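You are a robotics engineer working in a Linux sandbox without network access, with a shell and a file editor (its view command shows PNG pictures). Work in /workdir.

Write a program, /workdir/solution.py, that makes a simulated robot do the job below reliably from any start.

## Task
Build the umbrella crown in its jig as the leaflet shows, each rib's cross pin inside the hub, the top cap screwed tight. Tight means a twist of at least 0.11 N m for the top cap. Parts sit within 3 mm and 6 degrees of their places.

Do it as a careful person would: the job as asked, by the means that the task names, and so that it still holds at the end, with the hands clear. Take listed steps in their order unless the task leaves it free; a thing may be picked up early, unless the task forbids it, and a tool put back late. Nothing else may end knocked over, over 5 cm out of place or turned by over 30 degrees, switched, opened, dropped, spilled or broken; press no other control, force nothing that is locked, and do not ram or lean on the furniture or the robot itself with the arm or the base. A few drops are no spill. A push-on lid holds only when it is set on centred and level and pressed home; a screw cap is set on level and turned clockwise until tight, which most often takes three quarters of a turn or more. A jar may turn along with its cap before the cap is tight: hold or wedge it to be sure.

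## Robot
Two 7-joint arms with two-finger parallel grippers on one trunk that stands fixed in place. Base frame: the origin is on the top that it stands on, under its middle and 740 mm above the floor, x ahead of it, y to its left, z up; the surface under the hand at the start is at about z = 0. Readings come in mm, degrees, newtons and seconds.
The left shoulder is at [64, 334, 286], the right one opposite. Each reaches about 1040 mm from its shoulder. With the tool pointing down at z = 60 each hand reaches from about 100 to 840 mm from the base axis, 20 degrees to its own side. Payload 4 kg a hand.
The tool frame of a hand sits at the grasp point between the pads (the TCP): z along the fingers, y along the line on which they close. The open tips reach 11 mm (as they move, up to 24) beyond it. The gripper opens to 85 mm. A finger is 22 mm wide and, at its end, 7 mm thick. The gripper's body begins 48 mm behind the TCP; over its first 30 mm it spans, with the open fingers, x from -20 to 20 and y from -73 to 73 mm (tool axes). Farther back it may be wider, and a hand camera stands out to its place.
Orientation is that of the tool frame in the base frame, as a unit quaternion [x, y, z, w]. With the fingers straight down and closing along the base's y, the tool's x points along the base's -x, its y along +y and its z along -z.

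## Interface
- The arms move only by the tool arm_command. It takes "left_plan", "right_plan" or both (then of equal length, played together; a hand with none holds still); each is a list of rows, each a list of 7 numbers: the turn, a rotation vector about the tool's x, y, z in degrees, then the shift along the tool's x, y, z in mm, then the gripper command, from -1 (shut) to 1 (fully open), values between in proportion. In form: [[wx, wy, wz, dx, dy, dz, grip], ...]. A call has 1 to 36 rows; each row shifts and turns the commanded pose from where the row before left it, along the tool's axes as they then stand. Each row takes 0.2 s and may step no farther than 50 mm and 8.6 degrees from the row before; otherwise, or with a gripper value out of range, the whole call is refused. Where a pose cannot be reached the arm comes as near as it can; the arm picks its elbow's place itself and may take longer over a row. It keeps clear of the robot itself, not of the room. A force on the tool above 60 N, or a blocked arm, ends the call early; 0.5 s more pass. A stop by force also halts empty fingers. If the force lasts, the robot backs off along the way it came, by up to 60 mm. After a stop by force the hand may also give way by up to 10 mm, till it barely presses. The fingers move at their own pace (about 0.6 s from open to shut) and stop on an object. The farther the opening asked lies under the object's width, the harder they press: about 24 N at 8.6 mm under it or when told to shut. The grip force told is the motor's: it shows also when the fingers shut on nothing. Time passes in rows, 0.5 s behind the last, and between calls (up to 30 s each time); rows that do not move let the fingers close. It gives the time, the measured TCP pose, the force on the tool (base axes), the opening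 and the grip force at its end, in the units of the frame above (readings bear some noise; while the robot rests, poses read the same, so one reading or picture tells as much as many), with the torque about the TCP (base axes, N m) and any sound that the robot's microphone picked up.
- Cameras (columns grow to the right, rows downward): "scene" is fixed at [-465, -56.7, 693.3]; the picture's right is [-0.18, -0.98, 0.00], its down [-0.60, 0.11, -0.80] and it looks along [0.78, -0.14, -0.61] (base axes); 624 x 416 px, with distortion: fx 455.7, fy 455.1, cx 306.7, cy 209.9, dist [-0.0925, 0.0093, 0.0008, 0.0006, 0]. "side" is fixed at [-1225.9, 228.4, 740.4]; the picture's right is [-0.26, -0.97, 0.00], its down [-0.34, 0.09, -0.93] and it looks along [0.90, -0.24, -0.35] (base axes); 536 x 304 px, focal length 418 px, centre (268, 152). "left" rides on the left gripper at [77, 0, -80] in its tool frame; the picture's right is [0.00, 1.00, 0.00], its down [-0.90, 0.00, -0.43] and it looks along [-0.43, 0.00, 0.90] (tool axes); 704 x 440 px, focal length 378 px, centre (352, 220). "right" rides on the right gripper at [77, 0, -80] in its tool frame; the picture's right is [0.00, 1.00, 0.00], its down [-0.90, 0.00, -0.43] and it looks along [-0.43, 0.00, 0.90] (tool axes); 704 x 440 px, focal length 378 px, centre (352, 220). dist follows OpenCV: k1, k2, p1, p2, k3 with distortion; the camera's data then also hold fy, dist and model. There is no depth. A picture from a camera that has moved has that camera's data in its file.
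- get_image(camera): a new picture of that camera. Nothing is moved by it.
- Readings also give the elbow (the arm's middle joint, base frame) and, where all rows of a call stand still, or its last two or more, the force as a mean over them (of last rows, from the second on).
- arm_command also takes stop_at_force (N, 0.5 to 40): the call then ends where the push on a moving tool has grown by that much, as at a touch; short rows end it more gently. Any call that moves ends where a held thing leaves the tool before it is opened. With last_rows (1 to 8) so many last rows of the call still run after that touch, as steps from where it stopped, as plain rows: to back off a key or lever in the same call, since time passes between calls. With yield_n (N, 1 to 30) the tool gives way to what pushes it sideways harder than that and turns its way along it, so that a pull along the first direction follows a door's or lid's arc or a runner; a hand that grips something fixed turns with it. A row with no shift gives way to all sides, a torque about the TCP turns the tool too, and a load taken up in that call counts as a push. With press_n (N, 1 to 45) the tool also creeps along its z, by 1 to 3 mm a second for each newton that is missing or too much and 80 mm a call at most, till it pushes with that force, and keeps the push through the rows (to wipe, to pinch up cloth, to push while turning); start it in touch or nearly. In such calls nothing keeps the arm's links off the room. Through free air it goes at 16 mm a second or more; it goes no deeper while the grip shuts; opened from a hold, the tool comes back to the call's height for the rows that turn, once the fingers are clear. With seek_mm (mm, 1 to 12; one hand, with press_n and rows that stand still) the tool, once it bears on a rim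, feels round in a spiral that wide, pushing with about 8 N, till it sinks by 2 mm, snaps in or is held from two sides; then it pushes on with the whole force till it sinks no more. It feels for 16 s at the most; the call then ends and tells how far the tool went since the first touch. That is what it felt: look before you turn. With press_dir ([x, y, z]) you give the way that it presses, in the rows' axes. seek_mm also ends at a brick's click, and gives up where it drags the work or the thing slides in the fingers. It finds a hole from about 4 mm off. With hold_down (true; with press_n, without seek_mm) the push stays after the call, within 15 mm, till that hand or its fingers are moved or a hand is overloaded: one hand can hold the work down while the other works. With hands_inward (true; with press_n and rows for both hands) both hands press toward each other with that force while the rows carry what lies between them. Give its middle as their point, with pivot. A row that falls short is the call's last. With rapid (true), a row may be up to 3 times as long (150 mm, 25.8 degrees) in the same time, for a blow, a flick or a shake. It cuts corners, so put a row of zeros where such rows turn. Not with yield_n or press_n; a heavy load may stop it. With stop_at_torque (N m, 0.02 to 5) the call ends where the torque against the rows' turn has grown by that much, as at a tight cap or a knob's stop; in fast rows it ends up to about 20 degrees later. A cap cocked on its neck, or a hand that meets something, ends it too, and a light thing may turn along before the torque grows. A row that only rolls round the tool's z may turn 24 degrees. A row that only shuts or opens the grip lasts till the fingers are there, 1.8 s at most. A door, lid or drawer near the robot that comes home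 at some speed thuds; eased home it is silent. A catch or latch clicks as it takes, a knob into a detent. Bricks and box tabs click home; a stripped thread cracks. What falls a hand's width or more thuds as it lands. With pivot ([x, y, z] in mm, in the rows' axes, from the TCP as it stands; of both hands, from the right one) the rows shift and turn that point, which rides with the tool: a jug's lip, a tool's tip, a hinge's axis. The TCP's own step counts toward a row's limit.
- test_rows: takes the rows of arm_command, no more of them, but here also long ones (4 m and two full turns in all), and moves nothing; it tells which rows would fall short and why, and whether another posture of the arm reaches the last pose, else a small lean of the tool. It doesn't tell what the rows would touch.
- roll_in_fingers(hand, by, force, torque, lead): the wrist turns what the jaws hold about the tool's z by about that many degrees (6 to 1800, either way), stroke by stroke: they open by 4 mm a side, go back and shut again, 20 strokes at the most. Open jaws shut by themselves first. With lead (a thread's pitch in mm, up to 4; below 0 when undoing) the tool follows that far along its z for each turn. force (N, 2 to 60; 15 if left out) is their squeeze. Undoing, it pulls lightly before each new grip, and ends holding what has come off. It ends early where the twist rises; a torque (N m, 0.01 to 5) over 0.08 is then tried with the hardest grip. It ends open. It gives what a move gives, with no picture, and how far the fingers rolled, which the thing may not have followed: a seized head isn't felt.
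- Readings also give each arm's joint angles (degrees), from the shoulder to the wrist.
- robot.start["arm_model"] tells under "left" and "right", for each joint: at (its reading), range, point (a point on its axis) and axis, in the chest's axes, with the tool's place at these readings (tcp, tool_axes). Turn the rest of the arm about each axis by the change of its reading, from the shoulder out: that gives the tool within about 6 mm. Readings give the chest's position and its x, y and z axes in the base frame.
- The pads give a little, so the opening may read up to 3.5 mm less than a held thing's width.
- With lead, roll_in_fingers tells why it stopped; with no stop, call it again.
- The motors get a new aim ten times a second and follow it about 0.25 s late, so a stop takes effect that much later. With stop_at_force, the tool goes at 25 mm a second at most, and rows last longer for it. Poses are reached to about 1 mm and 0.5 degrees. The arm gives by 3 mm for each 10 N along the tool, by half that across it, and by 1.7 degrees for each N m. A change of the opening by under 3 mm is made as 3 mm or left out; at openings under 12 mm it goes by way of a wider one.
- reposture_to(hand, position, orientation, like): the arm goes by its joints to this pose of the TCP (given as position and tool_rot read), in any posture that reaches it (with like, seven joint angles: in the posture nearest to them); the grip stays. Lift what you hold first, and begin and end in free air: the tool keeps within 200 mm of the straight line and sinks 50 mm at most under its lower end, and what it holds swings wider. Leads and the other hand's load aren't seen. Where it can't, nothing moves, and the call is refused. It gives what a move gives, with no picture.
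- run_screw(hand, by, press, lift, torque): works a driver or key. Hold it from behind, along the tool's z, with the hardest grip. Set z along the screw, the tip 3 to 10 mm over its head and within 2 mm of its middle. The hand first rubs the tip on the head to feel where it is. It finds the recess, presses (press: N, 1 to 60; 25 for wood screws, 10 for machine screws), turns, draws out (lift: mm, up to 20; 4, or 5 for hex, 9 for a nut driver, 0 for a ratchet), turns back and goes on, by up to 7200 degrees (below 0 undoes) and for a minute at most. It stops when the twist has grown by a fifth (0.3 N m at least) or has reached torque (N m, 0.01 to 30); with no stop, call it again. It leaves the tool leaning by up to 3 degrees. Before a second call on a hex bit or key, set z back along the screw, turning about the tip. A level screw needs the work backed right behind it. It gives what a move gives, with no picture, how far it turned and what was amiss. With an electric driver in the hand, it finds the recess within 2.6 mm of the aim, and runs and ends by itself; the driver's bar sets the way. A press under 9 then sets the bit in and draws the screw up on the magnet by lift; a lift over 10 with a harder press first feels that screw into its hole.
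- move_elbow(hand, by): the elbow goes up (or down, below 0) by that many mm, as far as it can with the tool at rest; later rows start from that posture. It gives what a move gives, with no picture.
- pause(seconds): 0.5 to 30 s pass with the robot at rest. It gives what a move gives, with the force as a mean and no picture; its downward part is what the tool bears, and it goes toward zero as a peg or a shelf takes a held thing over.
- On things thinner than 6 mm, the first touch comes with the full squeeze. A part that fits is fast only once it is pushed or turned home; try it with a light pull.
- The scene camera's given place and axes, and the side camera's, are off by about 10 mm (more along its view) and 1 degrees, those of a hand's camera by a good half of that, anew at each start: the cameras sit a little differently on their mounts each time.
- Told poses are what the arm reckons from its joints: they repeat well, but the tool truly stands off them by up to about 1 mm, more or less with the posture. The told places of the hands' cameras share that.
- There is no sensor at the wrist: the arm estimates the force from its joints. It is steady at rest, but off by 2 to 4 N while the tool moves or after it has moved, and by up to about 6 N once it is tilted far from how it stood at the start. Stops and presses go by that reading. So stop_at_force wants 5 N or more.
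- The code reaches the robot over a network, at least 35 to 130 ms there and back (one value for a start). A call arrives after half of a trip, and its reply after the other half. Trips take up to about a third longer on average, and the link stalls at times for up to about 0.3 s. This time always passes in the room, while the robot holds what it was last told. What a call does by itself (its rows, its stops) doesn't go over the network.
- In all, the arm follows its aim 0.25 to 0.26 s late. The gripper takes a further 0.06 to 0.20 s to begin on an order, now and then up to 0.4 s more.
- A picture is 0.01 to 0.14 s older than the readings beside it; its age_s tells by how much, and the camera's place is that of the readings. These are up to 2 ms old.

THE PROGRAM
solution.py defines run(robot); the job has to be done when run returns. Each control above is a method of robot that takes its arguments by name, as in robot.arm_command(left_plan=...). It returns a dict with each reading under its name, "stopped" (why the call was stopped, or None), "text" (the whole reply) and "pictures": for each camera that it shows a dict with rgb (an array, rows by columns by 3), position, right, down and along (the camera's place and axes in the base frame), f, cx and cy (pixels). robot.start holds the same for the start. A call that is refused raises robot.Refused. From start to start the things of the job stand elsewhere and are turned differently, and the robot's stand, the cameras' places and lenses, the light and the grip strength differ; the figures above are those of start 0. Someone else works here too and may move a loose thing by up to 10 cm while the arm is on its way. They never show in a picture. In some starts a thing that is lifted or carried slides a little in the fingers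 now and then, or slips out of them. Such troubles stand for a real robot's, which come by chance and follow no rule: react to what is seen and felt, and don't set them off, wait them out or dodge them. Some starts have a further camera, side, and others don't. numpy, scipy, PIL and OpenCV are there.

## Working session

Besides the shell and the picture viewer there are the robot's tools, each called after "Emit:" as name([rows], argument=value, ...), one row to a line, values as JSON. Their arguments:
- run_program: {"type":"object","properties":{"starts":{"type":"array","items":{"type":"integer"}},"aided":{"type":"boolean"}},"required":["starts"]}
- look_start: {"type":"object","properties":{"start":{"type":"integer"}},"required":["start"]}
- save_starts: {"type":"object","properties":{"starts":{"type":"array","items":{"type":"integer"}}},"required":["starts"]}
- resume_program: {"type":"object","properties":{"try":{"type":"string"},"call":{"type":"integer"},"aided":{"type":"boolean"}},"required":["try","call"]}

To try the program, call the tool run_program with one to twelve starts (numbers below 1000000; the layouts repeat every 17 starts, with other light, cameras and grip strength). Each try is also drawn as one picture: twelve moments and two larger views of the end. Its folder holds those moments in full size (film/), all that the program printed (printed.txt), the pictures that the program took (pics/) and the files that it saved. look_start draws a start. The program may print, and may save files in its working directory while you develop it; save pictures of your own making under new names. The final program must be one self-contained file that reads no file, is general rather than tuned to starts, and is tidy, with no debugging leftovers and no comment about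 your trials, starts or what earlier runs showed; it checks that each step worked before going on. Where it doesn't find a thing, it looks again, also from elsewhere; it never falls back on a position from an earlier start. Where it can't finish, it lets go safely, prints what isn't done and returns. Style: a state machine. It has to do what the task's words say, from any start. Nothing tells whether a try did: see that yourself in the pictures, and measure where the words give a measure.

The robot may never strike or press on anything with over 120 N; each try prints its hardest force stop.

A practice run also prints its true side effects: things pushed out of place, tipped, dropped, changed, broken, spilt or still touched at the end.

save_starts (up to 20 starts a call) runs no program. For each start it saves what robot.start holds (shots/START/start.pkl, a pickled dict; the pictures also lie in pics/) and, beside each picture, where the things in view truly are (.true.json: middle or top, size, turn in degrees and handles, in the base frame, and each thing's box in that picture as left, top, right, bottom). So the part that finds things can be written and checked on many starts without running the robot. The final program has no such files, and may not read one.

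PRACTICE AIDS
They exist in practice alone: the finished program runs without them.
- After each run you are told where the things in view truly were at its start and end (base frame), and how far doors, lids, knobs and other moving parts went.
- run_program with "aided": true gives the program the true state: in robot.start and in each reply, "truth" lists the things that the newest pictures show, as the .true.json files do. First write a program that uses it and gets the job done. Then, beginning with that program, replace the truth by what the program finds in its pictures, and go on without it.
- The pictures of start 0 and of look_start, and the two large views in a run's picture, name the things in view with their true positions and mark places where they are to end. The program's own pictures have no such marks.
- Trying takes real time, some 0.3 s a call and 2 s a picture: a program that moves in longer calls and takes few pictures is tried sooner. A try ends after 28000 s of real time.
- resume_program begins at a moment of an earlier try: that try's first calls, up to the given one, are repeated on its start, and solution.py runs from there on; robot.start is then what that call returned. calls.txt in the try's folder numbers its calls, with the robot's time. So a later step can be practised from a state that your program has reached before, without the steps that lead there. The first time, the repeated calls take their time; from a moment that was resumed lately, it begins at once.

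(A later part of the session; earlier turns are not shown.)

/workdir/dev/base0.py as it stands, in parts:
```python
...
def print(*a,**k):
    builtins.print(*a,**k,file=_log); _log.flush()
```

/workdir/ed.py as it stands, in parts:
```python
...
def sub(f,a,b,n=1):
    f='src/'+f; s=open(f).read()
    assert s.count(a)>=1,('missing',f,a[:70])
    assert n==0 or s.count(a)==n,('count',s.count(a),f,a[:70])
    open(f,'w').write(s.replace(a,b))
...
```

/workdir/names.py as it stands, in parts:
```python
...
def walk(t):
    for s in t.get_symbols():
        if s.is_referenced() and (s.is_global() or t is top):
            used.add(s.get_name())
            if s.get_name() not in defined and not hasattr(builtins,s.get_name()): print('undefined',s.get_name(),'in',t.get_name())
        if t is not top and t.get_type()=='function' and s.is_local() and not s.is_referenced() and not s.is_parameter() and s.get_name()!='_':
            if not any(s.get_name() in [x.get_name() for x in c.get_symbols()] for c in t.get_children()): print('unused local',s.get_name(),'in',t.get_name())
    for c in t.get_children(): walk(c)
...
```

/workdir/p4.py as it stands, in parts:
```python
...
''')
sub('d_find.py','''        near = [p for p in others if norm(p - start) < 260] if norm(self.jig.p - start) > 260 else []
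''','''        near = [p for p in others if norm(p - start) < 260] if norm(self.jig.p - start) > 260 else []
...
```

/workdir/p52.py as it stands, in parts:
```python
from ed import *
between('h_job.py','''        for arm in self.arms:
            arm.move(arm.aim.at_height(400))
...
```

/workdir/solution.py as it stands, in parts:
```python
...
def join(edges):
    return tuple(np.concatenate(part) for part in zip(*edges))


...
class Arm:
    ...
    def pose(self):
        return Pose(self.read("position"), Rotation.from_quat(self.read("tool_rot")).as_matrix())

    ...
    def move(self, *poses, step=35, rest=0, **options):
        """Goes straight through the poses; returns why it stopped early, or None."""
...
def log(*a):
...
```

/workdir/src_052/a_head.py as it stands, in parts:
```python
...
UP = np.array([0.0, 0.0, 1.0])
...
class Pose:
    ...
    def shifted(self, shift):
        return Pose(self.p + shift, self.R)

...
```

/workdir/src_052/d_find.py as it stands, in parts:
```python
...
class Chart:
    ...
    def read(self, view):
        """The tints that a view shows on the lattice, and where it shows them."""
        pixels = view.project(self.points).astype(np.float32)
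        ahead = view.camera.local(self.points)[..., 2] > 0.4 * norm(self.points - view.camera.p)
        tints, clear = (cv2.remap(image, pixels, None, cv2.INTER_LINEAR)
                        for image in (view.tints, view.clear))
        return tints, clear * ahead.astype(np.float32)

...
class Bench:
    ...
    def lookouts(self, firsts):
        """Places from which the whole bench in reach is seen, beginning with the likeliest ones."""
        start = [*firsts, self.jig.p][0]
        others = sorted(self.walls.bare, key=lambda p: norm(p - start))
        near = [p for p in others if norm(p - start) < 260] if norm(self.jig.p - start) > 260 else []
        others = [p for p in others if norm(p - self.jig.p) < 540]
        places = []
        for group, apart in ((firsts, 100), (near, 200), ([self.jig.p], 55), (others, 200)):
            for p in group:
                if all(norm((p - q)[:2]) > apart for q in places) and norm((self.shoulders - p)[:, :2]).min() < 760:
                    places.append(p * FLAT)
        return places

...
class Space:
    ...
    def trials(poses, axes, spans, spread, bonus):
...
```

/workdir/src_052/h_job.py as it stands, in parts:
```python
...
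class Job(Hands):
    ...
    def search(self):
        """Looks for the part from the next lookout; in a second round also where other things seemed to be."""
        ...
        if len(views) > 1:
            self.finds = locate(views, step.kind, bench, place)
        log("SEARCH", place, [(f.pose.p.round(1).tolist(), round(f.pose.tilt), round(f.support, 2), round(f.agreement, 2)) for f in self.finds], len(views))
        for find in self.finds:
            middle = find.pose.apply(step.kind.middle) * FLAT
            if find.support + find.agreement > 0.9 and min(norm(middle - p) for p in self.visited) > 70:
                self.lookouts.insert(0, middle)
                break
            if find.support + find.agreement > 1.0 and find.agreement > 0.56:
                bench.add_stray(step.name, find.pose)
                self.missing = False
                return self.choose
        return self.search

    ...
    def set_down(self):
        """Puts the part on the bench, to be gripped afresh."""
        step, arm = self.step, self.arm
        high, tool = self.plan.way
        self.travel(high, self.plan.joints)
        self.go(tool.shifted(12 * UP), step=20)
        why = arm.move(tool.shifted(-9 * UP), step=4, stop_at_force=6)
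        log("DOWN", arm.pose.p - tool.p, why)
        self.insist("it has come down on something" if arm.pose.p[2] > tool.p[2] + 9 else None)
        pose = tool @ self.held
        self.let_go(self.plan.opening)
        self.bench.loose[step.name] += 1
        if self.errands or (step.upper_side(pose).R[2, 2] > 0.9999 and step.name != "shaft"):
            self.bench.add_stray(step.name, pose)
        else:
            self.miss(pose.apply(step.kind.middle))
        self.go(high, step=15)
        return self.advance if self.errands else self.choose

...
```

```bash
cd /workdir && cat > p54.py <<'EOF'
from ed import *
sub('d_find.py','((firsts, 100), (near, 200), ([self.jig.p], 55), (others, 200))','((firsts, 100), (near, 170), ([self.jig.p], 55), (others, 185))')
sub('h_job.py','''            if find.support + find.agreement > 1.0 and find.agreement > 0.56:
''','''            if find.support + find.agreement > 1.0 and find.agreement > 0.56 and (bench.trusted or find.support > 0.3):
''')
sub('h_job.py','''        why = arm.move(tool.shifted(-9 * UP), step=4, stop_at_force=6)
        log("DOWN", arm.pose.p - tool.p, why)
''','''        arm.move(tool.shifted(-9 * UP), step=4, stop_at_force=6)
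        log("DOWN", arm.pose.p - tool.p)
''')
EOF
python3 p54.py; cat > final.py <<'EOF'
import glob,re,ast
text=''.join(open(f).read() for f in sorted(glob.glob('src/*.py'))).rstrip()+'\n'
lines=[l for l in text.split('\n') if not re.match(r'\s*log\(',l)]
text='\n'.join(lines)
open('solution.py','w').write(text)
tree=ast.parse(text)
print(len(lines),'lines; long:',[i+1 for i,l in enumerate(lines) if len(l)>120], 'log' , [i+1 for i,l in enumerate(lines) if re.search(r'(?<![.\w])log\b',l)])
for fn in ast.walk(tree):
    if isinstance(fn,ast.FunctionDef):
        st={n.id for n in ast.walk(fn) if isinstance(n,ast.Name) and isinstance(n.ctx,ast.Store)}
        ld={n.id for n in ast.walk(fn) if isinstance(n,ast.Name) and isinstance(n.ctx,ast.Load)}
        args={a.arg for a in fn.args.args}-{'self'}
        for v in (st|args)-ld-{'_'}: print('unused',fn.name,v)
EOF
python3 final.py; cat names.py; cat src/a_head.py; grep -n "log(" src/*.py | cut -c1-120
```

```text
2418 lines; long: [] log [219]
unused hides grown
"""crude pyflakes: undefined globals, unused globals/imports, unknown attributes"""
import ast,sys,builtins,symtable,re
f=sys.argv[1] if len(sys.argv)>1 else 'crown.py'
src=open(f).read(); top=symtable.symtable(src,f,'exec')
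defined={s.get_name() for s in top.get_symbols() if s.is_assigned() or s.is_imported() or s.is_namespace()}
used=set()
def walk(t):
    for s in t.get_symbols():
        if s.is_referenced() and (s.is_global() or t is top):
            used.add(s.get_name())
            if s.get_name() not in defined and not hasattr(builtins,s.get_name()): print('undefined',s.get_name(),'in',t.get_name())
        if t is not top and t.get_type()=='function' and s.is_local() and not s.is_referenced() and not s.is_parameter() and s.get_name()!='_':
            if not any(s.get_name() in [x.get_name() for x in c.get_symbols()] for c in t.get_children()): print('unused local',s.get_name(),'in',t.get_name())
    for c in t.get_children(): walk(c)
walk(top)
print('unused globals',sorted(defined-used))
tree=ast.parse(src)
attrs={n.attr for n in ast.walk(tree) if isinstance(n,ast.Attribute) and isinstance(n.ctx,ast.Load)}
meths=[(c.name,m.name) for c in ast.walk(tree) if isinstance(c,ast.ClassDef) for m in c.body if isinstance(m,ast.FunctionDef)]
print('unused methods',[m for m in meths if m[1] not in attrs and not m[1].startswith('__')])
stored={n.attr for n in ast.walk(tree) if isinstance(n,ast.Attribute) and isinstance(n.ctx,ast.Store)}
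print('stored, never read',sorted(stored-attrs))
own={n.attr for n in ast.walk(tree) if isinstance(n,ast.Attribute) and isinstance(n.value,ast.Name) and n.value.id in('self','arm','bench','step','kind','view','giver','taker','plan')}
cls={t.id for c in ast.walk(tree) if isinstance(c,ast.ClassDef) for a in c.body if isinstance(a,ast.Assign) for x in a.targets for t in ast.walk(x) if isinstance(t,ast.Name)}
print('unknown attrs',sorted(own-stored-{m[1] for m in meths}-cls))
print('long lines',[i+1 for i,l in enumerate(src.split('\n')) if len(l)>120 and 'log(' not in l])
"""Builds the umbrella crown in its jig with either hand, guided by the hand cameras.

Order of the leaflet: shaft, runner, spring, hub, six ribs, lock plate, washer, top cap.
Lengths are in mm, angles in degrees, poses in the base frame unless said otherwise.
"""
from collections import namedtuple
from contextlib import suppress
from copy import copy
from functools import cached_property, lru_cache
from itertools import product

import cv2
import numpy as np
from scipy.ndimage import gaussian_filter1d, map_coordinates, maximum_filter, median_filter, uniform_filter
from scipy.spatial import ConvexHull
from scipy.spatial.transform import Rotation

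# ---------------------------------------------------------------- geometry

UP = np.array([0.0, 0.0, 1.0])
FLAT = np.array([1.0, 1.0, 0.0])


def vec(*values):
    return np.array(values, float)


def norm(v):
    return np.linalg.norm(v, axis=-1)


def unit(v):
    return v / (norm(v)[..., None] + 1e-12)


def turn(vector):
    """Matrix of a rotation vector."""
    return cv2.Rodrigues(np.radians(np.asarray(vector, float)))[0]


def turn_z(angle):
    return turn([0, 0, angle])


def turn_of(matrix):
    """Rotation vector of a matrix."""
    return np.degrees(Rotation.from_matrix(matrix).as_rotvec())


def bearing(v):
    return float(np.degrees(np.arctan2(v[1], v[0])))


def angle_between(a, b):
    return float(np.degrees(np.arccos(np.clip(unit(a) @ unit(b), -1, 1))))


def angle_about(axis, a, b):
    """The turn about a unit axis that brings a nearest to b."""
    return float(np.degrees(np.arctan2(axis @ np.cross(a, b), a @ b - (a @ axis) * (b @ axis))))


def wrap(angle, period=360):
    return (angle + period / 2) % period - period / 2


def heading(angle):
    return vec(np.cos(np.radians(angle)), np.sin(np.radians(angle)), 0)


class Pose:
    """A rigid placement: position p and axes R."""

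    def __init__(self, p=(0, 0, 0), R=None):
        self.p = np.array(p, float)
        self.R = np.eye(3) if R is None else np.array(R, float)

    def __matmul__(self, other):
        return Pose(self.apply(other.p), self.R @ other.R)

    def apply(self, points):
        return np.asarray(points, float) @ self.R.T + self.p

    def local(self, points):
        return (np.asarray(points, float) - self.p) @ self.R

    def inverse(self):
        return Pose(-self.R.T @ self.p, self.R.T)

    def shifted(self, shift):
        return Pose(self.p + shift, self.R)

    def at_height(self, z):
        return Pose([self.p[0], self.p[1], z], self.R)

    @property
    def yaw(self):
        return bearing(self.R[:, 0])

    @property
    def tilt(self):
        """How far the z axis is from plumb, whether it points up or down."""
        return 90 - abs(90 - angle_between(self.R[:, 2], UP))

    def spun(self, point, vector):
        """Turned about a point by a rotation vector."""
        return Pose(point, turn(vector)) @ self.shifted(-np.asarray(point))


def upright(p, yaw=0.0):
    return Pose(p, turn_z(yaw))


def tool_down(yaw, lean=0.0):
    """Axes of a tool that points down, its camera looking toward yaw, leaning that way."""
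    return turn_z(yaw) @ turn([0, -lean, 0]) @ np.diag([-1.0, 1.0, -1.0])


src/b_view.py:102:        red, green, blue = cv2.split(np.log(cv2.GaussianBlur(self.rgb, (0, 0), 0.7) + 4))
src/d_find.py:359:    log("INHAND", lag)
src/d_find.py:369:    log("REFIT", (tool.inverse() @ found.pose).p - held.p, turn_of(axes.T @ found.pose.R @ held.R.T), 
src/d_find.py:378:    log("SWUNG", np.argmax(scores) / 4 - 16, np.max(scores))
src/d_find.py:511:                merit = found.support + agreement + 0.2 * np.log(found.count + 1) - 0.1 * sunk + bonus
src/g_move.py:33:            log("WAY", way and [q.round() for q in way[1]]) if not way or len(way[1]) > 1 else None
src/g_move.py:106:        log("CAL", arm.hand, mount, jig.pose.p, jig.pose.yaw, jig.support)
src/h_job.py:67:        log("SEEN", leaflet and (leaflet.p, leaflet.yaw), {n: [(s.pose.p[:2].round().tolist(), round(s.s
src/h_job.py:74:        log("STEP", self.step.name, self.step.sector)
src/h_job.py:108:            log("RETREAT", [(s.name, s.sector) for s in self.errands])
src/h_job.py:155:        log("SEARCH", place, [(f.pose.p.round(1).tolist(), round(f.pose.tilt), round(f.support, 2), rou
src/h_job.py:174:        log("CHECK", step.name, found.pose.p - goal.p, round(found.pose.yaw - goal.yaw, 1), round(found
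src/h_job.py:214:        log("PLAN", direct, plan and (plan.arm.hand, plan.way[1].p, round(wrap(plan.way[1].yaw + 180)),
src/h_job.py:229:        log("REFIND", [(s.pose.p.round(1).tolist(), round(s.pose.yaw, 1), round(s.score, 2)) for s in f
src/h_job.py:243:        log("NEAR", found.pose.p - base.p, round(spin, 1), round(found.support, 2))
src/h_job.py:285:        log("GRIP", arm.gap, arm.pose.p - tool.p)
src/h_job.py:298:            log("HELD", held.p, (arm.pose.inverse() @ found.pose).p - held.p, round(found.support, 2))
src/h_job.py:335:        log("RAKE", arm.hand, start.p, end.p - start.p, round(wrap(start.yaw + 180)), round(start.tilt)
src/h_job.py:345:            log("PUSHED", arm.pose.p - end.p, arm.read("ft_force"))
src/h_job.py:367:        log("SPOT", best and (best.way[1].p, round(best.way[1].tilt), best.joints.round(), round(best.c
src/h_job.py:386:        log("DOWN", arm.pose.p - tool.p)
src/h_job.py:401:        log("HANDOVER", giving.way[0].p, giving.joints.round(), taking.way[1].p, taking.joints.round())
src/h_job.py:409:            log("BEFORE", taker.look().gap)
src/h_job.py:411:            log("TAKEN", taker.gap, taker.read("ft_force"))
src/h_job.py:450:        log("PLACE", self.plan.way[2].p, round(wrap(self.plan.way[2].yaw + 180)), self.plan.joints.roun
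src/h_job.py:476:            log("SEAT", step.name, (arm.pose @ self.held).p - self.goal.p, why)
src/h_job.py:504:        log("FEEL", remedy, amount, (arm.pose @ self.held).p - self.goal.p, arm.reply["stopped"])
src/h_job.py:517:            log("ROLL", rolled, tight, self.turned, arm.pose.p, arm.gap)
src/h_job.py:554:        log("STRAIGHT", arm.gap, arm.read("ft_torque"), arm.read("ft_force"))
src/h_job.py:638:        log("END", self.arm.look().gap)
src/h_job.py:646:        log("STATE", state, job)
src/h_job.py:651:            log("TROUBLE", trouble)
```

```bash
cd /workdir && cat src/b_view.py src/c_shapes.py
```

```text
# ---------------------------------------------------------------- pictures and edge fitting

CAMERA = Pose([77, 0, -79.6], [[0, -0.9026, -0.4305], [1, 0, 0], [0, -0.4305, 0.9026]])


def tip_reach(gap):
    """How far the finger tips stand beyond the TCP at an opening."""
    return float(np.interp(gap, [0, 9, 26, 40, 55, 70, 85], [24.3, 24.4, 24.0, 22.7, 20.2, 16.4, 11]))


def behind_box(points, eye, low, high):
    """Which points an axis-aligned box hides from the eye."""
    way = eye - points
    way = np.where(np.abs(way) < 1e-9, 1e-9, way)
    a, b = (np.asarray(low) - points) / way, (np.asarray(high) - points) / way
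    enter, leave = np.minimum(a, b).max(-1), np.maximum(a, b).min(-1)
    return (leave > np.maximum(enter, 0)) & (enter < 1)


def behind_drum(points, eye, radius, bottom, top):
    """Which points a cylinder on the z axis hides from the eye."""
    way = eye - points
    rise = np.where(np.abs(way[:, 2]) < 1e-9, 1e-9, way[:, 2])
    a, b = (bottom - points[:, 2]) / rise, (top - points[:, 2]) / rise
    first, last = np.maximum(np.minimum(a, b), 0), np.minimum(np.maximum(a, b), 1)
    nearest = -(points[:, :2] * way[:, :2]).sum(1) / (norm(way[:, :2]) ** 2 + 1e-9)
    t = np.clip(nearest, first, np.maximum(first, last))
    return (last > first) & (norm(points[:, :2] + t[:, None] * way[:, :2]) < radius)


class View:
    """One picture of a hand camera, with the places of the camera and of the fingers."""

    def __init__(self, picture, hand, tcp, gap, mount):
        self.hand, self.gap = hand, gap
        self.rgb = picture["rgb"].astype(np.float32)
        self.focal, self.centre = picture["f"], vec(picture["cx"], picture["cy"])
        u, _, vt = np.linalg.svd(np.stack([picture[k] for k in ("right", "down", "along")], 1))
        self.tool = Pose(tcp, u @ vt @ CAMERA.R.T)
        self.set_mount(mount)

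    def set_mount(self, mount):
        """Corrects the told camera pose by how the camera truly sits on its mount."""
        self.camera = self.tool @ CAMERA @ Pose(mount[:3], turn(mount[3:]))

    def project(self, points):
        q = self.camera.local(points)
        return self.centre + self.focal * q[..., :2] / np.maximum(q[..., 2:], 1.0)

    def on_level(self, pixels, z):
        """The points at height z that these pixels show."""
        d = (np.asarray(pixels, float) - self.centre) / self.focal
        rays = np.concatenate([d, np.ones_like(d[..., :1])], -1) @ self.camera.R.T
        return self.camera.p + rays * (z - self.camera.p[2]) / np.minimum(rays[..., 2:], -1e-3)

    def sees(self, points, border=5):
        """Which points lie in the picture and not behind a finger."""
        size = vec(*self.rgb.shape[1::-1])
        pixels = self.project(points)
        seen = ((pixels > border) & (pixels < size - 1 - border)).all(-1)
        seen &= self.camera.local(points)[..., 2] > 30
        local, eye = self.tool.local(points), self.tool.local(self.camera.p)
        tip, inner = tip_reach(self.gap), self.gap / 2
        for side in (vec(1, 1, 1), vec(1, -1, 1)):
            for low, high in (([-12, inner + 0.3, tip - 40], [12, inner + 9, tip + 1]),
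                              ([-9, inner + 8, tip - 40], [9, inner + 16, tip - 3]),
                              ([-21, inner - 2, -70], [21, inner + 50, tip - 36])):
                seen &= ~behind_box(local * side, eye * side, low, high)
        return seen

    def sample(self, pixels, image=None):
        image = self.rgb if image is None else image
        flat = np.asarray(pixels, np.float32).reshape(-1, 2)
        grid = np.pad(flat, ((0, -len(flat) % 1024), (0, 0))).reshape(-1, 1024, 2)
        out = cv2.remap(image, grid, None, cv2.INTER_LINEAR, borderMode=cv2.BORDER_REPLICATE)
        return out.reshape(grid.shape[0] * 1024, -1)[:len(flat)].reshape(*np.shape(pixels)[:-1], -1)

    def normals(self, points, tangents):
        """Pixels of edge points, and the edges' normals there (to the inside of an outline)."""
        pixels = self.project(points)
        along = unit(self.project(points + 0.1 * tangents) - pixels)
        return pixels, np.stack([along[:, 1], -along[:, 0]], 1)

    @cached_property
    def slopes(self):
        """Colour change per pixel along columns and along rows."""
        soft = cv2.GaussianBlur(self.rgb, (0, 0), 1.0)
        return [cv2.Sobel(soft, cv2.CV_32F, i, 1 - i, scale=1 / 8) for i in (1, 0)]

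    @cached_property
    def clear(self):
        """1 at the pixels that no finger covers."""
        height, width = self.rgb.shape[:2]
        pixels = np.stack(np.meshgrid(np.arange(2, width, 4), np.arange(2, height, 4)), -1)
        rays = np.dstack([(pixels - self.centre) / self.focal, np.ones(pixels.shape[:2])])
        seen = self.sees(self.camera.apply(300 * rays), 0).astype(np.float32)
        return cv2.resize(cv2.erode(seen, np.ones((3, 3))), (width, height))

    @cached_property
    def tints(self):
        """Each pixel's log brightness, redness and blueness against the bench round it."""
        red, green, blue = cv2.split(np.log(cv2.GaussianBlur(self.rgb, (0, 0), 0.7) + 4))
        tints = np.dstack([green, red - green, blue - green])
        wood = (green > 3.6) & (np.abs(red - green - 0.28) < 0.2) & (np.abs(blue - green + 0.3) < 0.2)
        usual = np.median(tints[wood], 0) if wood.sum() > 2000 else vec(4.5, 0.26, -0.29)
        sums = cv2.resize(np.dstack([tints - usual, green * 0 + 1]) * wood[..., None], None,
                          fx=1 / 8, fy=1 / 8, interpolation=cv2.INTER_AREA)
        sums = cv2.resize(cv2.GaussianBlur(sums, (0, 0), 5), green.shape[::-1])
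        return (tints - usual - sums[..., :3] / (sums[..., 3:] + 0.05)).astype(np.float32)

    def painted(self, mask):
        """The same view, showing a mask in place of the picture."""
        view = copy(self)
        view.rgb = cv2.merge([np.float32(60 * cv2.GaussianBlur(mask, (0, 0), 1.2))] * 3)
        view.__dict__.pop("slopes", None)
        return view

    def covered(self, bodies):
        """1 at the pixels that convex bodies cover, each given by points that span it."""
        mask = np.zeros(self.rgb.shape[:2], np.uint8)
        for points in bodies:
            points = points[self.camera.local(points)[:, 2] > 20]
            if len(points):
                cv2.fillConvexPoly(mask, cv2.convexHull(np.int32(8 * self.project(points))), 1, shift=3)
        return mask

    def find_edges(self, points, tangents, inks, reach):
        """The strongest edge across each model edge point, within reach pixels."""
        pixels, across = self.normals(points, tangents)
        along = np.stack([-across[:, 1], across[:, 0]], 1)
        steps = np.arange(-reach - 3, reach + 3.01, 0.5)
        grid = (pixels[:, None, None] + steps[:, None, None] * across[:, None, None]
                + np.arange(-2.0, 3.0)[:, None] * along[:, None, None])
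        slope = 2 * gaussian_filter1d(self.sample(grid).mean(2), 1.5, axis=1, order=1)
        power = contrast(slope, inks[:, None])
        peak = np.zeros(power.shape, bool)
        peak[:, 6:-6] = (power[:, 6:-6] >= power[:, 5:-7]) & (power[:, 6:-6] >= power[:, 7:-5])
        merit = np.where(peak, np.maximum(power, 0) * np.exp(-0.5 * (steps / reach) ** 2), -1)
        k, i = merit[:, 6:-6].argmax(1) + 6, np.arange(len(points))
        a, b, c = power[i, k - 1], power[i, k], power[i, k + 1]
        offset = steps[k] + np.clip(0.25 * (a - c) / np.minimum(a - 2 * b + c, -1e-6), -0.5, 0.5)
        weight = np.where(peak[i, k], np.clip((b - 2) / 5, 0, 1), 0)
        return pixels + offset[:, None] * across, across, weight


def contrast(slope, inks):
    """Edge strength: along the expected colour step where one is given, else of any kind."""
    return np.where(inks.any(-1), (slope * inks).sum(-1), norm(slope))


Fit = namedtuple("Fit", "pose support count")


def visible_edges(view, shape, pose, screen=None):
    """The edge points of a shape that a view can show: places, tangents and colour steps."""
    points, tangents, inks = shape.outline(pose.local(view.camera.p))
    world = pose.apply(points)
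    seen = view.sees(world)
    if screen is not None:
        seen &= ~screen(world, view.camera.p)
    return points[seen], tangents[seen], inks[seen]


def scan(view, shape, pose, shifts, screen=None):
    """How well the shape's edges match the picture at each shift of its pose (0 to 1)."""
    points, tangents, inks = visible_edges(view, shape, pose, screen)
    if len(points) < 8:
        return np.zeros(len(shifts))
    keep = np.linspace(0, len(points) - 1, min(len(points), 120)).astype(int)
    points, inks = pose.apply(points[keep]), inks[keep]
    across = view.normals(points, tangents[keep] @ pose.R.T)[1]
    pixels = view.project(points + shifts[:, None])
    du, dv = (view.sample(pixels, slope) for slope in view.slopes)
    nu, nv = across[:, :1], across[:, 1:]
    normal, lateral = contrast(du * nu + dv * nv, inks), norm(dv * nu - du * nv)
    return (np.maximum(normal - lateral, 0) / (np.abs(normal) + lateral + 5)).mean(1)


def match_edges(view, shape, pose, reach, screen=None):
    """A view, the shape's edge points in it, and for each the edge found, its normal and weight."""
    points, tangents, inks = visible_edges(view, shape, pose, screen)
    if not len(points):
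        return view, points, np.zeros((0, 2)), np.zeros((0, 2)), np.zeros(0)
    return (view, points, *view.find_edges(pose.apply(points), tangents @ pose.R.T, inks, reach))


def solve(residuals, start, spread, weight, scale):
    """Robust least squares; spread tells how far each unknown may be from zero."""
    x, free = start.copy(), np.flatnonzero(spread)
    for _ in range(3):
        r = residuals(x)
        slope = np.stack([(residuals(x + 0.01 * np.eye(len(x))[i]) - r) / 0.01 for i in free], 1)
        w = weight / (1 + (r / scale) ** 2) / (2 * scale) ** 2
        prior = 1 / spread[free] ** 2
        x[free] -= np.linalg.solve(slope.T @ (slope * w[:, None]) + np.diag(prior),
                                   slope.T @ (w * r) + prior * x[free])
    return x


def fit(views, shape, start, spread, axes=None, screen=None, reaches=(4, 2.5, 1.5, 1.5)):
    """Refines a pose on the edges; spread is its freedom (3 shifts, 3 turns) along the axes."""
    axes = np.eye(3) if axes is None else axes

    def placed(x):
        return Pose(start.p + axes @ x[:3], turn(axes @ x[3:]) @ start.R)

    def residuals(x):
        pose = placed(x)
        return np.concatenate([((view.project(pose.apply(points)) - found) * across).sum(1)
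                               for view, points, found, across, _ in matches])

    x = np.zeros(6)
    for reach in reaches:
        matches = [match_edges(view, shape, placed(x), reach, screen) for view in views]
        if sum(len(m[1]) for m in matches) < 8:
            return Fit(start, 0.0, 0)
        weight = np.concatenate([m[4] for m in matches])
        x = solve(residuals, x, np.array(spread, float), weight, max(0.35, reach / 4))
    return Fit(placed(x), float((weight * (np.abs(residuals(x)) < 0.8)).mean()), len(weight))


def grid(*spans, axes=None):
    """Shifts on a lattice; each span is (half width, step) along one axis."""
    lines = [np.arange(-round(h / s), round(h / s) + 1) * s if h else [0.0] for h, s in spans]
    shifts = np.stack(np.meshgrid(*lines, indexing="ij"), -1).reshape(-1, 3)
    return shifts if axes is None else shifts @ axes.T


def best_matches(views, shape, poses, shifts, screen=None):
    """Each of the poses at the best of the shifts, the best of them first."""
    scores = np.zeros((len(poses), len(shifts)))
    for view in views:
        across = np.linalg.svd((poses[0].p - view.camera.p)[None])[2][1:]
        pixel = norm(poses[0].p - view.camera.p) / view.focal
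        _, distinct, index = np.unique(np.round(shifts @ across.T / pixel) @ [1, 1e4],
                                       return_index=True, return_inverse=True)
        scores += np.array([scan(view, shape, pose, shifts[distinct], screen) for pose in poses])[:, index]
    return [poses[i].shifted(shifts[scores[i].argmax()]) for i in np.argsort(-scores.max(1))]


def best_match(view, shape, poses, shifts, screen=None):
    return best_matches([view], shape, poses, shifts, screen)[0]


# ---------------------------------------------------------------- shapes of the things
# A shape gives its edges as seen from an eye in its own frame: points, tangents that run
# counter-clockwise round it, and the colour step expected on the way in (zeros for any).

ANY = np.zeros(3)
LIGHTER, DARKER, BLUER = unit(vec(1, 1, 1)), unit(vec(-1, -1, -1)), unit(vec(-3, 0, 2))


def ring(radius, z, ink=ANY, pitch=1.2):
    angles = np.linspace(0, 2 * np.pi, int(max(16, 2 * np.pi * radius / pitch)), endpoint=False)
    c, s, o = np.cos(angles), np.sin(angles), np.zeros(len(angles))
    return np.stack([radius * c, radius * s, o + z], 1), np.stack([-s, c, o], 1), o[:, None] + ink


def line(a, b, ink=ANY, pitch=1.2):
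    a, b = np.asarray(a, float), np.asarray(b, float)
    n = int(max(1, norm(b - a) / pitch))
    t = (np.arange(n)[:, None] + 0.5) / n
    return a + t * (b - a), 0 * t + unit(b - a), 0 * t + ink


def join(edges):
    return tuple(np.concatenate(part) for part in zip(*edges))


def polygon(corners, z, ink=ANY, pitch=1.2, trim=0.6):
    points = np.array([[x, y, z] for x, y in corners], float)
    return join([line(a + trim * unit(b - a), b - trim * unit(b - a), ink, pitch)
                 for a, b in zip(points, np.roll(points, -1, 0))])


def moved(edges, pose):
    return pose.apply(edges[0]), edges[1] @ pose.R.T, edges[2]


def only(edges, keep):
    return tuple(part[keep] for part in edges)


def underneath(edges):
    """The same marks for a face that looks down."""
    return edges[0], -edges[1], edges[2]


def flanks(corners, bottom, top, eye, ink=ANY, pitch=1.2):
    """The two upright edges that bound a convex prism for the eye."""
    rays = np.asarray(corners, float) - eye[:2]
    middle = rays.mean(0)
    angles = np.arctan2(middle[0] * rays[:, 1] - middle[1] * rays[:, 0], rays @ middle)
    right, left = corners[angles.argmin()], corners[angles.argmax()]
    return join([line([*right, bottom], [*right, top], ink, pitch),
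                 line([*left, top], [*left, bottom], ink, pitch)])


def rectangle(x0, x1, half_width):
    return np.array([[x0, -half_width], [x1, -half_width], [x1, half_width], [x0, half_width]], float)


def bar(x0, x1, half_width, bottom, top, **options):
    return Block((rectangle(x0, x1, half_width), bottom), (rectangle(x0, x1, half_width), top), **options)


def bore(radius, bottom, top):
    """The two mouths of a hole along z."""
    return [ring(radius, top, DARKER, 0.5), underneath(ring(radius, bottom, DARKER, 0.5))]


class Drum:
    """An upright cylinder."""

    def __init__(self, radius, bottom, top, ink=ANY):
        self.radius, self.bottom, self.top, self.ink = radius, bottom, top, ink
        self.rims = join([ring(radius, top, ink), ring(radius, bottom, ink)])
        self.points, self.corners = self.rims[0], ring(radius, 0, pitch=0.3)[0][:, :2]

    def hides(self, points, eye, grown):
        return behind_drum(points, eye, self.radius + grown, self.bottom - grown, self.top + grown)

    def distance(self, points):
        aside = norm(points[:, :2]) - self.radius
        above = np.maximum(points[:, 2] - self.top, self.bottom - points[:, 2])
        return np.where((aside > 0) & (above > 0), np.hypot(aside, above), np.maximum(aside, above))

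    def edges(self, eye):
        if norm(eye[:2]) < 2 * self.radius or self.top - self.bottom < 3:
            return self.rims
        return join([self.rims, flanks(self.corners, self.bottom, self.top, eye, self.ink)])


class Dome(Drum):
    """Half an ellipsoid on a level."""

    def __init__(self, radius, bottom, top):
        super().__init__(radius, bottom, top)
        self.points = np.vstack([ring(radius, bottom)[0], [top * UP]])

    def edges(self, eye):
        scale, centre = vec(self.radius, self.radius, self.top - self.bottom), self.bottom * UP
        sight = (eye - centre) / scale
        axes = np.linalg.svd(sight[None])[2][::-1].T
        points, tangents, inks = moved(ring(1, 0, pitch=1.2 / self.radius), Pose(sight / (sight @ sight), axes))
        return join([ring(self.radius, self.bottom),
                     only((centre + points * scale, unit(tangents * scale), inks), points[:, 2] > 0.5)])

    def hides(self, points, eye, grown):
        return behind_drum(points, eye, 0.7 * self.radius, self.bottom, (self.bottom + self.top) / 2)


class Block:
    """A convex solid through outlines (corners, z), from the bottom up."""

    def __init__(self, *layers, yaw=0.0, ink=ANY, pitch=1.2):
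        pose = upright([0, 0, 0], yaw)
        levels = [np.c_[corners, np.full(len(corners), z)] for corners, z in layers]
        self.planes = np.unique(ConvexHull(pose.apply(np.vstack(levels))).equations.round(5), axis=0)
        self.points = pose.apply(join([polygon(corners, z, ANY, pitch) for corners, z in layers]
                                      + [line(a, b, ANY, pitch) for low, high in zip(levels, levels[1:])
                                         for a, b in zip(low, high) if norm(b - a) > 2])[0])
        self.faces = np.argsort(-self.points @ self.planes[:, :3].T - self.planes[:, 3])[:, :2].T
        self.ink = ink

    def hides(self, points, eye, grown):
        normals, offsets = self.planes[:, :3], self.planes[:, 3] - grown
        rate = (eye - points) @ normals.T
        t = -(points @ normals.T + offsets) / np.where(np.abs(rate) < 1e-9, 1e-9, rate)
        enter, leave = np.where(rate < 0, t, 0).max(1), np.where(rate >= 0, t, 1).min(1)
        return leave > np.maximum(enter, 0)

    def distance(self, points):
        beyond = points @ self.planes[:, :3].T + self.planes[:, 3]
        outside = np.maximum(beyond, 0)
        corner = norm(outside) ** 2 / (norm(outside @ self.planes[:, :3]) + 1e-9)
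        return np.where(outside.any(1), np.maximum(corner, beyond.max(1)), beyond.max(1))

    def edges(self, eye):
        first, second = (self.planes[:, :3] @ eye + self.planes[:, 3] > 0)[self.faces]
        tangents = unit(np.cross(*self.planes[self.faces, :3])) * np.where(first, 1, -1)[:, None]
        return only((self.points, tangents, np.outer(first != second, self.ink)), first | second)


class Placed:
    """A shape at a pose, as a solid of a larger shape."""

    def __init__(self, shape, pose):
        self.shape, self.pose, self.points = shape, pose, pose.apply(shape.points)

    def hides(self, points, eye, grown):
        return self.shape.hides(self.pose.local(points), self.pose.local(eye), grown)

    def distance(self, points):
        return self.shape.distance(self.pose.local(points))

    def edges(self, eye):
        return moved(self.shape.outline(self.pose.local(eye)), self.pose)


class Shape:
    """Solids and further marks on them."""

    def __init__(self, *solids, marks=()):
        self.solids, self.marks = solids, list(marks)

    def hides(self, points, eye, grown=0.0):
        return np.any([solid.hides(points, eye, grown) for solid in self.solids], 0)

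    def distance(self, points):
        return np.min([solid.distance(points) for solid in self.solids], 0)

    def outline(self, eye):
        edges = join([solid.edges(eye) for solid in self.solids] + self.marks)
        return only(edges, ~self.hides(edges[0], eye, -0.02))

    def bodies(self, pose):
        return [pose.apply(solid.points) for solid in self.solids]

    @cached_property
    def points(self):
        """Points that span the shape."""
        return np.vstack([solid.points for solid in self.solids])


def hub_block(inner, half_slot, outer=17.65):
    """Outline of one of the blocks between the hub's slots."""
    corner = outer * heading(30 - np.degrees(np.arcsin(half_slot / outer)))[:2]
    y = (inner / 2 - half_slot) / np.cos(np.pi / 6)
    return np.array([[inner, -y], corner * [1, -1], [outer, 0], corner, [inner, y]])


HEXAGON = np.array([5.2 * heading(60 * k)[:2] for k in range(6)])
SLOT = rectangle(-42.9, 37.6, 0.72)
STAND = Shape(bar(-24, 24, 24, 0, 6, ink=BLUER, pitch=2), Drum(11, 6, 26))
SHAFT = Shape(Block((0.7 * HEXAGON, 0), (HEXAGON, 1.8), (HEXAGON, 88), pitch=1.0), Drum(2.9, 88, 118))
RUNNER = Shape(Drum(12.6, 24, 32), Drum(8.55, 0, 24), Drum(9.5, 0, 1),
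               marks=[ring(5.45, 32, pitch=0.5), ring(5.45, 0, pitch=0.5)])
SPRING = Shape(Drum(7, 0.3, 19.7), marks=bore(5.1, 0.3, 19.7))
HUB = Shape(Drum(9, 0, 13), Drum(17.9, 13, 15), Drum(6.4, 15, 19.7),
            *[Block((hub_block(11.2, 2.1), 15), (hub_block(11.2, 2.1), 19.4),
                    (hub_block(12.2, 3.1), 21), yaw=30 + 60 * k) for k in range(6)],
            marks=[ring(5.55, 21), ring(3.17, 21, DARKER, 0.5), underneath(polygon(1.06 * HEXAGON, 0, DARKER))])
PLATE = Shape(Drum(17, 0, 3.05), Drum(8.6, 3.05, 9), marks=bore(3.15, 0, 9))
WASHER = Shape(Drum(10.8, 0, 5.9), marks=bore(3.05, 0, 5.9))
CAP = Shape(Drum(13.55, 0, 13.9), Dome(12.9, 14.8, 18), marks=[underneath(ring(3.3, 0, DARKER, 0.5))])
RIB = Shape(bar(-54.5, 42.2, 1.9, 0.1, 5.9, ink=LIGHTER, pitch=2.5), bar(42.2, 55.8, 2.9, 0.7, 5.3, ink=DARKER),
            Placed(Shape(Drum(1.3, -3.4, 3.4)), Pose([-55.5, 0, 3], turn([90, 0, 0]))),
            marks=[polygon(SLOT, 5.9, DARKER, 2.5, 0.3), underneath(polygon(SLOT, 0.1, DARKER, 2.5, 0.3))])
RIB_BULK = Shape(bar(-57, 57, 3, 0, 6, pitch=3))
DISC = Drum(112, 0, 10.4)
LEAFLET = Shape(Block((rectangle(0, 200, 215), 0), (rectangle(130, 145, 215), 270), pitch=50))
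LEAFLET_FOOT = Shape(bar(-15, 200, 232, 0, 40, pitch=50))
ARM_BASE = Shape(Drum(50, 0, 340))
ARM_ROOM = Shape(Drum(62, 0, 200), Drum(72, 200, 360), Drum(52, 360, 700))
MAST = Shape(Drum(48, 0, 80), bar(-112, 76, 24, 80, 116, pitch=50), bar(-182, -65, 35, 725, 900, pitch=50),
             Block((rectangle(-25, 25, 25), 100), (rectangle(-182, -132, 25), 725), pitch=50))
OPEN_ROOM = vec(-400, 0, 700)


class Jig(Shape):
    """The blue disc with its socket and six forked posts; x points to a post."""

    RADIUS, FLOOR, SOCKET = 112.0, 12.0, 34.0
    POST = rectangle(88.4, 100, 8)

    def __init__(self):
        super().__init__(Drum(15, 0, self.SOCKET),
                         *[Block((self.POST, 0), (self.POST, 113), yaw=60 * k) for k in range(6)])

    def outline(self, eye):
        sectors = [upright([0, 0, 0], 60 * k) for k in range(6)]
        edges = join([ring(self.RADIUS, self.FLOOR, BLUER, 6), ring(15, self.SOCKET, LIGHTER, 2.5)]
                     + [moved(flanks(self.POST, 16, 90, s.local(eye), ANY, 5), s) for s in sectors])
        return only(edges, ~self.hides(edges[0], eye, -0.05))


JIG = Jig()


def match_jig(view, near):
    """Fits the jig to one view, starting from a rough place."""
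    pose = near
    for spread, yaws in (((24, 2), np.arange(0, 60, 3)), ((3, 0.7), np.arange(-3, 3.1, 1))):
        poses = [upright(pose.p + z * UP, pose.yaw + yaw) for yaw in yaws for z in (-5, 0, 5)]
        pose = best_match(view, JIG, poses, grid(spread, spread, (0, 1)))
    return fit([view], JIG, pose, [10, 10, 10, 2, 2, 5], reaches=(8, 5, 3, 2))


def calibrate(views, near):
    """Finds how the camera sits on its mount, and the jig's pose, from views of the jig."""
    poses = [match_jig(view, near).pose for view in views]
    start = upright(np.mean([pose.p for pose in poses], 0) * [1, 1, 0], poses[0].yaw)
    poses = [pose @ upright([0, 0, 0], 60 * round((start.yaw - pose.yaw) / 60)) for pose in poses]

    def placed(x):
        for view in views:
            view.set_mount(x[:6])
        return upright(start.p + [x[6], x[7], 0], start.yaw + x[8])

    def residuals(x):
        pose = placed(x)
        return np.concatenate([((view.project(pose.apply(points)) - found) * across).sum(1)
                               for view, points, found, across, _ in matches])

    x, spread = np.zeros(9), vec(8, 8, 8, 1, 1, 1, 20, 20, 5)
    for reach, scale in ((2, 6), (3, 1), (2, 0.4), (1.5, 0.35)):
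        matches = [match_edges(view, JIG, pose, reach) for view, pose in zip(views, poses)]
        weight = np.concatenate([m[4] for m in matches])
        x = solve(residuals, x, spread, weight, scale)
        poses = [placed(x)] * len(views)
    return x[:6], Fit(poses[0], float((weight * (np.abs(residuals(x)) < 0.8)).mean()), len(weight))
```

```bash
cd /workdir && grep -h "STRAIGHT" runs/053_*/log.txt runs/051_*/log.txt; grep -h -B14 "STRAIGHT" runs/053_start421/log.txt | cut -c1-260
```

```text
STRAIGHT 27.9 [-0.19  0.51  0.08] [ 2.4  0.8 -2.3]
STRAIGHT 27.9 [-0.15 -0.06 -0.01] [0.2 1.7 0.7]
STRAIGHT 27.2 [ 0.05  0.2  -0.01] [1.6 1.4 1.1]
STRAIGHT 27.9 [-0.06  0.22 -0.04] [ 0.8  0.4 -0.5]
STRAIGHT 27.7 [ 0.07  0.44 -0.01] [3.5 0.  2.1]
STRAIGHT 27.7 [-0.03 -0.13  0.14] [-0.6 -1.2 -0.1]
STRAIGHT 28.1 [ 0.16  0.3  -0.09] [ 0.8 -1.5  1.7]
STRAIGHT 28.1 [-0.03 -0.24 -0.07] [-1.2  0.6  1.1]
STRAIGHT 27.6 [ 0.32 -0.27 -0.04] [-1.1 -1.   0.1]
STRAIGHT 27.9 [ 0.04 -0.05  0.03] [-0.6 -0.6  1. ]
STRAIGHT 27.5 [-0.21  0.23  0.35] [1.2 0.3 1.5]
STRAIGHT 27.6 [-0.09  0.28 -0.25] [ 1.2  0.6 -0.8]
STRAIGHT 27.3 [ 0.22 -0.08 -0.29] [-0.6 -1.7 -0.5]
STRAIGHT 27.3 [ 0.11  0.02 -0.14] [ 0.2 -0.1  0.6]
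STRAIGHT 28.1 [-0.02 -0.05  0.18] [ 0.3 -0.1 -0.6]
STRAIGHT 27.9 [ 0.27  0.15 -0.08] [ 1.4 -1.1  1. ]
STRAIGHT 27.9 [-0.18  0.03  0.03] [-0.2  0.4 -0.7]
STRAIGHT 27.8 [0.16 0.21 0.13] [ 1.9  0.9 -2.7]
STRAIGHT 28.1 [-0.28  0.38 -0.03] [2.7 1.4 1.2]
STRAIGHT 27.9 [ 0.06 -0.13  0.06] [-0.8 -0.2  1.1]
STRAIGHT 27.6 [-0.25  0.42 -0.12] [ 1.7  0.8 -1.5]
STRAIGHT 28.1 [0.01 0.21 0.16] [1.  0.6 1. ]
STRAIGHT 27.9 [-0.2  -0.12  0.25] [-1.2  0.1  1.1]
   . l t757.5 aim [328.39 104.95 145.3 ] y-120 t0 err [-0.09 -0.05 -0.1 ] F[-0.4  0.2 -0.5] g41.6 q[  39   19   -1  118    0   43 -100]  
   . l t775.0 aim [328.39 104.95 145.3 ] y-120 t0 err [ 0.51  0.25 -0.5 ] F[ 0.4  0.2 -0.3] g42.0 q[ 13  23 -35 117  18  45  27] the twist at the wrist rose to the torque asked for fingers rolled: 170.0 | strokes: 3
ROLL 170.0 True 1470.0 [328.9 105.2 144.8] 42.0
   . l t776.0 aim [328.9 105.2 144.8] y94 t0 err [0. 0. 0.] F[ 0.4  0.2 -0.4] g42.0 q[ 13  23 -35 117  18  45  27]  
   . l t783.2 aim [328.39 104.95 145.3 ] y-120 t0 err [ 0.01 -0.35  0.1 ] F[-1.3  1.2  0.3] g42.0 q[  40   19    1  118    0   43 -100]  
   . l t784.2 aim [328.39 104.95 145.3 ] y-120 t0 err [ 0.01 -0.25  0.  ] F[-1.2  1.2  0.3] g42.0 q[  40   19    1  118    0   43 -100]  
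   . l t796.4 aim [328.39 104.95 145.3 ] y-120 t0 err [-0.39 -0.65 -0.2 ] F[ 0.3  1.1 -0.3] g41.2 q[ 36  19  -5 118   2  43 -79] the twist at the wrist rose to the torque asked for fingers rolled: 18.0 | strokes: 2
ROLL 18.0 True 1488.0 [328.  104.3 145.1] 41.2
   . l t797.4 aim [328.  104.3 145.1] y-143 t0 err [-0.1  0.   0. ] F[ 0.3  1.1 -0.2] g41.2 q[ 36  19  -5 118   2  43 -79]  
   . l t799.3 aim [328.39 104.95 145.3 ] y-120 t0 err [-0.09 -0.15 -0.6 ] F[0.3 0.  1.3] g41.2 q[  41   19    1  118    0   43 -100]  
   . l t800.3 aim [328.39 104.95 145.3 ] y-120 t0 err [-0.09 -0.25 -0.6 ] F[0.4 0.  1.3] g41.2 q[  41   19    1  118    0   43 -100]  
   > straighten call 353
   . l t801.7 aim [328.39 104.95 145.3 ] y-120 t0 err [-0.09 -0.25 -0.6 ] F[0.4 0.  1.5] g27.9 q[  41   19    1  118    0   43 -100]  
   . l t802.7 aim [328.39 104.95 145.3 ] y-116 t0 err [ 0.01 -0.15 -0.6 ] F[0.2 1.7 0.7] g27.9 q[  41   19    2  118   -1   43 -103]  
STRAIGHT 27.9 [-0.15 -0.06 -0.01] [0.2 1.7 0.7]
```

```bash
cd /workdir && cat > p55.py <<'EOF'
from ed import *
sub('d_find.py','trials(','fitted(',0)
sub('h_job.py','''            log("TROUBLE", trouble)
''','''            log("TROUBLE", trouble)
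            print(f"Setback: {str(trouble).partition(';')[0]}.")
''')
EOF
python3 p55.py; python3 final.py; python3 names.py solution.py | tail -7; grep -n -i "trial\|debug\|earlier run\|practice\|truth\|open(\|pickle" solution.py; tail -45 solution.py; sed -n '/def seat/,/def feel/p' solution.py; rm -rf src_054; cp -r src src_054; cp solution.py final_054.py
```

```text
2419 lines; long: [] log [219]
unused hides grown
unused local goal in genexpr
unused local spot in plan_spot
unused globals ['RIB_HOLDS', 'hub_block', 'run']
unused methods []
stored, never read []
unknown attrs ['__dict__', '_replace', 'cost', 'opening', 'way']
long lines []
851:    def is_open(self, point, eye):
871:                         if norm(pose.p - middle) < half and self.is_open(pose.apply(kind.middle), view.camera.p)]
            return self.survey
        if self.plan:
            self.plan.arm.failures.append(self.plan.way[-1])
        if self.sighting:
            self.bench.doubt(self.step.name, self.sighting.pose.p)
        arm.move(rest=2)
        if arm.has_lost_load():
            self.bench.loose[self.step.name] += 1
            self.miss((arm.pose @ self.held).apply(self.step.kind.middle))
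            self.let_go(arm.load_gap + 12)
        if self.held is not None:
            return self.route if self.troubles % 4 else self.lay_aside
        if arm.aim.p[2] < SAFE_HEIGHT and arm.aim.tilt > 3:
            arm.move(backed(arm.aim, 110 if self.bench.floor(arm.aim.p) else 50), step=15)
        return self.choose

    def give_up(self):
        """Puts down what the hand holds, takes the hand up and says what is left to do."""
        print("Not done:", ", ".join(step.name for step in self.todo))
        with suppress(Trouble):
            if self.held is not None:
                self.lay_aside()
                self.set_down()
        arm = self.arm
        if self.held is not None:
            arm.move(arm.aim.at_height(25), step=5, stop_at_force=6)
            self.let_go(arm.gap + 12)
        arm.move(arm.raised(arm.aim, max(260, arm.aim.p[2])))

    def finish(self):
        """Takes the hand clear of the crown."""
        self.arm.move(self.arm.raised(self.arm.aim, 260), rest=2)
        print("The crown is built.")


def run(robot):
    job = Job(robot)
    state = job.survey
    while state:
        job.patience -= 1
        try:
            state = state() if job.patience else job.give_up()
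        except (Trouble, robot.Refused, ValueError) as trouble:
            print(f"Setback: {str(trouble).partition(';')[0]}.")
            state = job.recover if job.patience > 0 else None
    def seat(self):
        """Lowers the part till it bears; feels round where it bears too early."""
        step, arm = self.step, self.arm
        self.go(self.over_seat(CRUISE_HEIGHT), rest=1)
        self.go(self.over_seat(step.entry + (4 if self.exact else 12)), step=14)
        for remedy in [*step.remedies, None]:
            why = arm.move(arm.aim.at_height(self.over_seat(step.end - step.beyond).p[2]), step=5, stop_at_force=8)
            self.insist(why if why and "left the tool" in why else None)
            if remedy and not self.is_down():
                self.feel(*remedy)
            if self.is_down():
                return self.tighten if step.name == "cap" else self.release
            if norm(((arm.pose @ self.held).p - self.goal.p)[:2]) > 6:
                break
        self.go(arm.aim.at_height(self.over_seat(CRUISE_HEIGHT).p[2]), step=12)
        self.exact = False
        raise Trouble(f"the {step.name} does not go into its place")

    def feel(self, remedy, amount):
```

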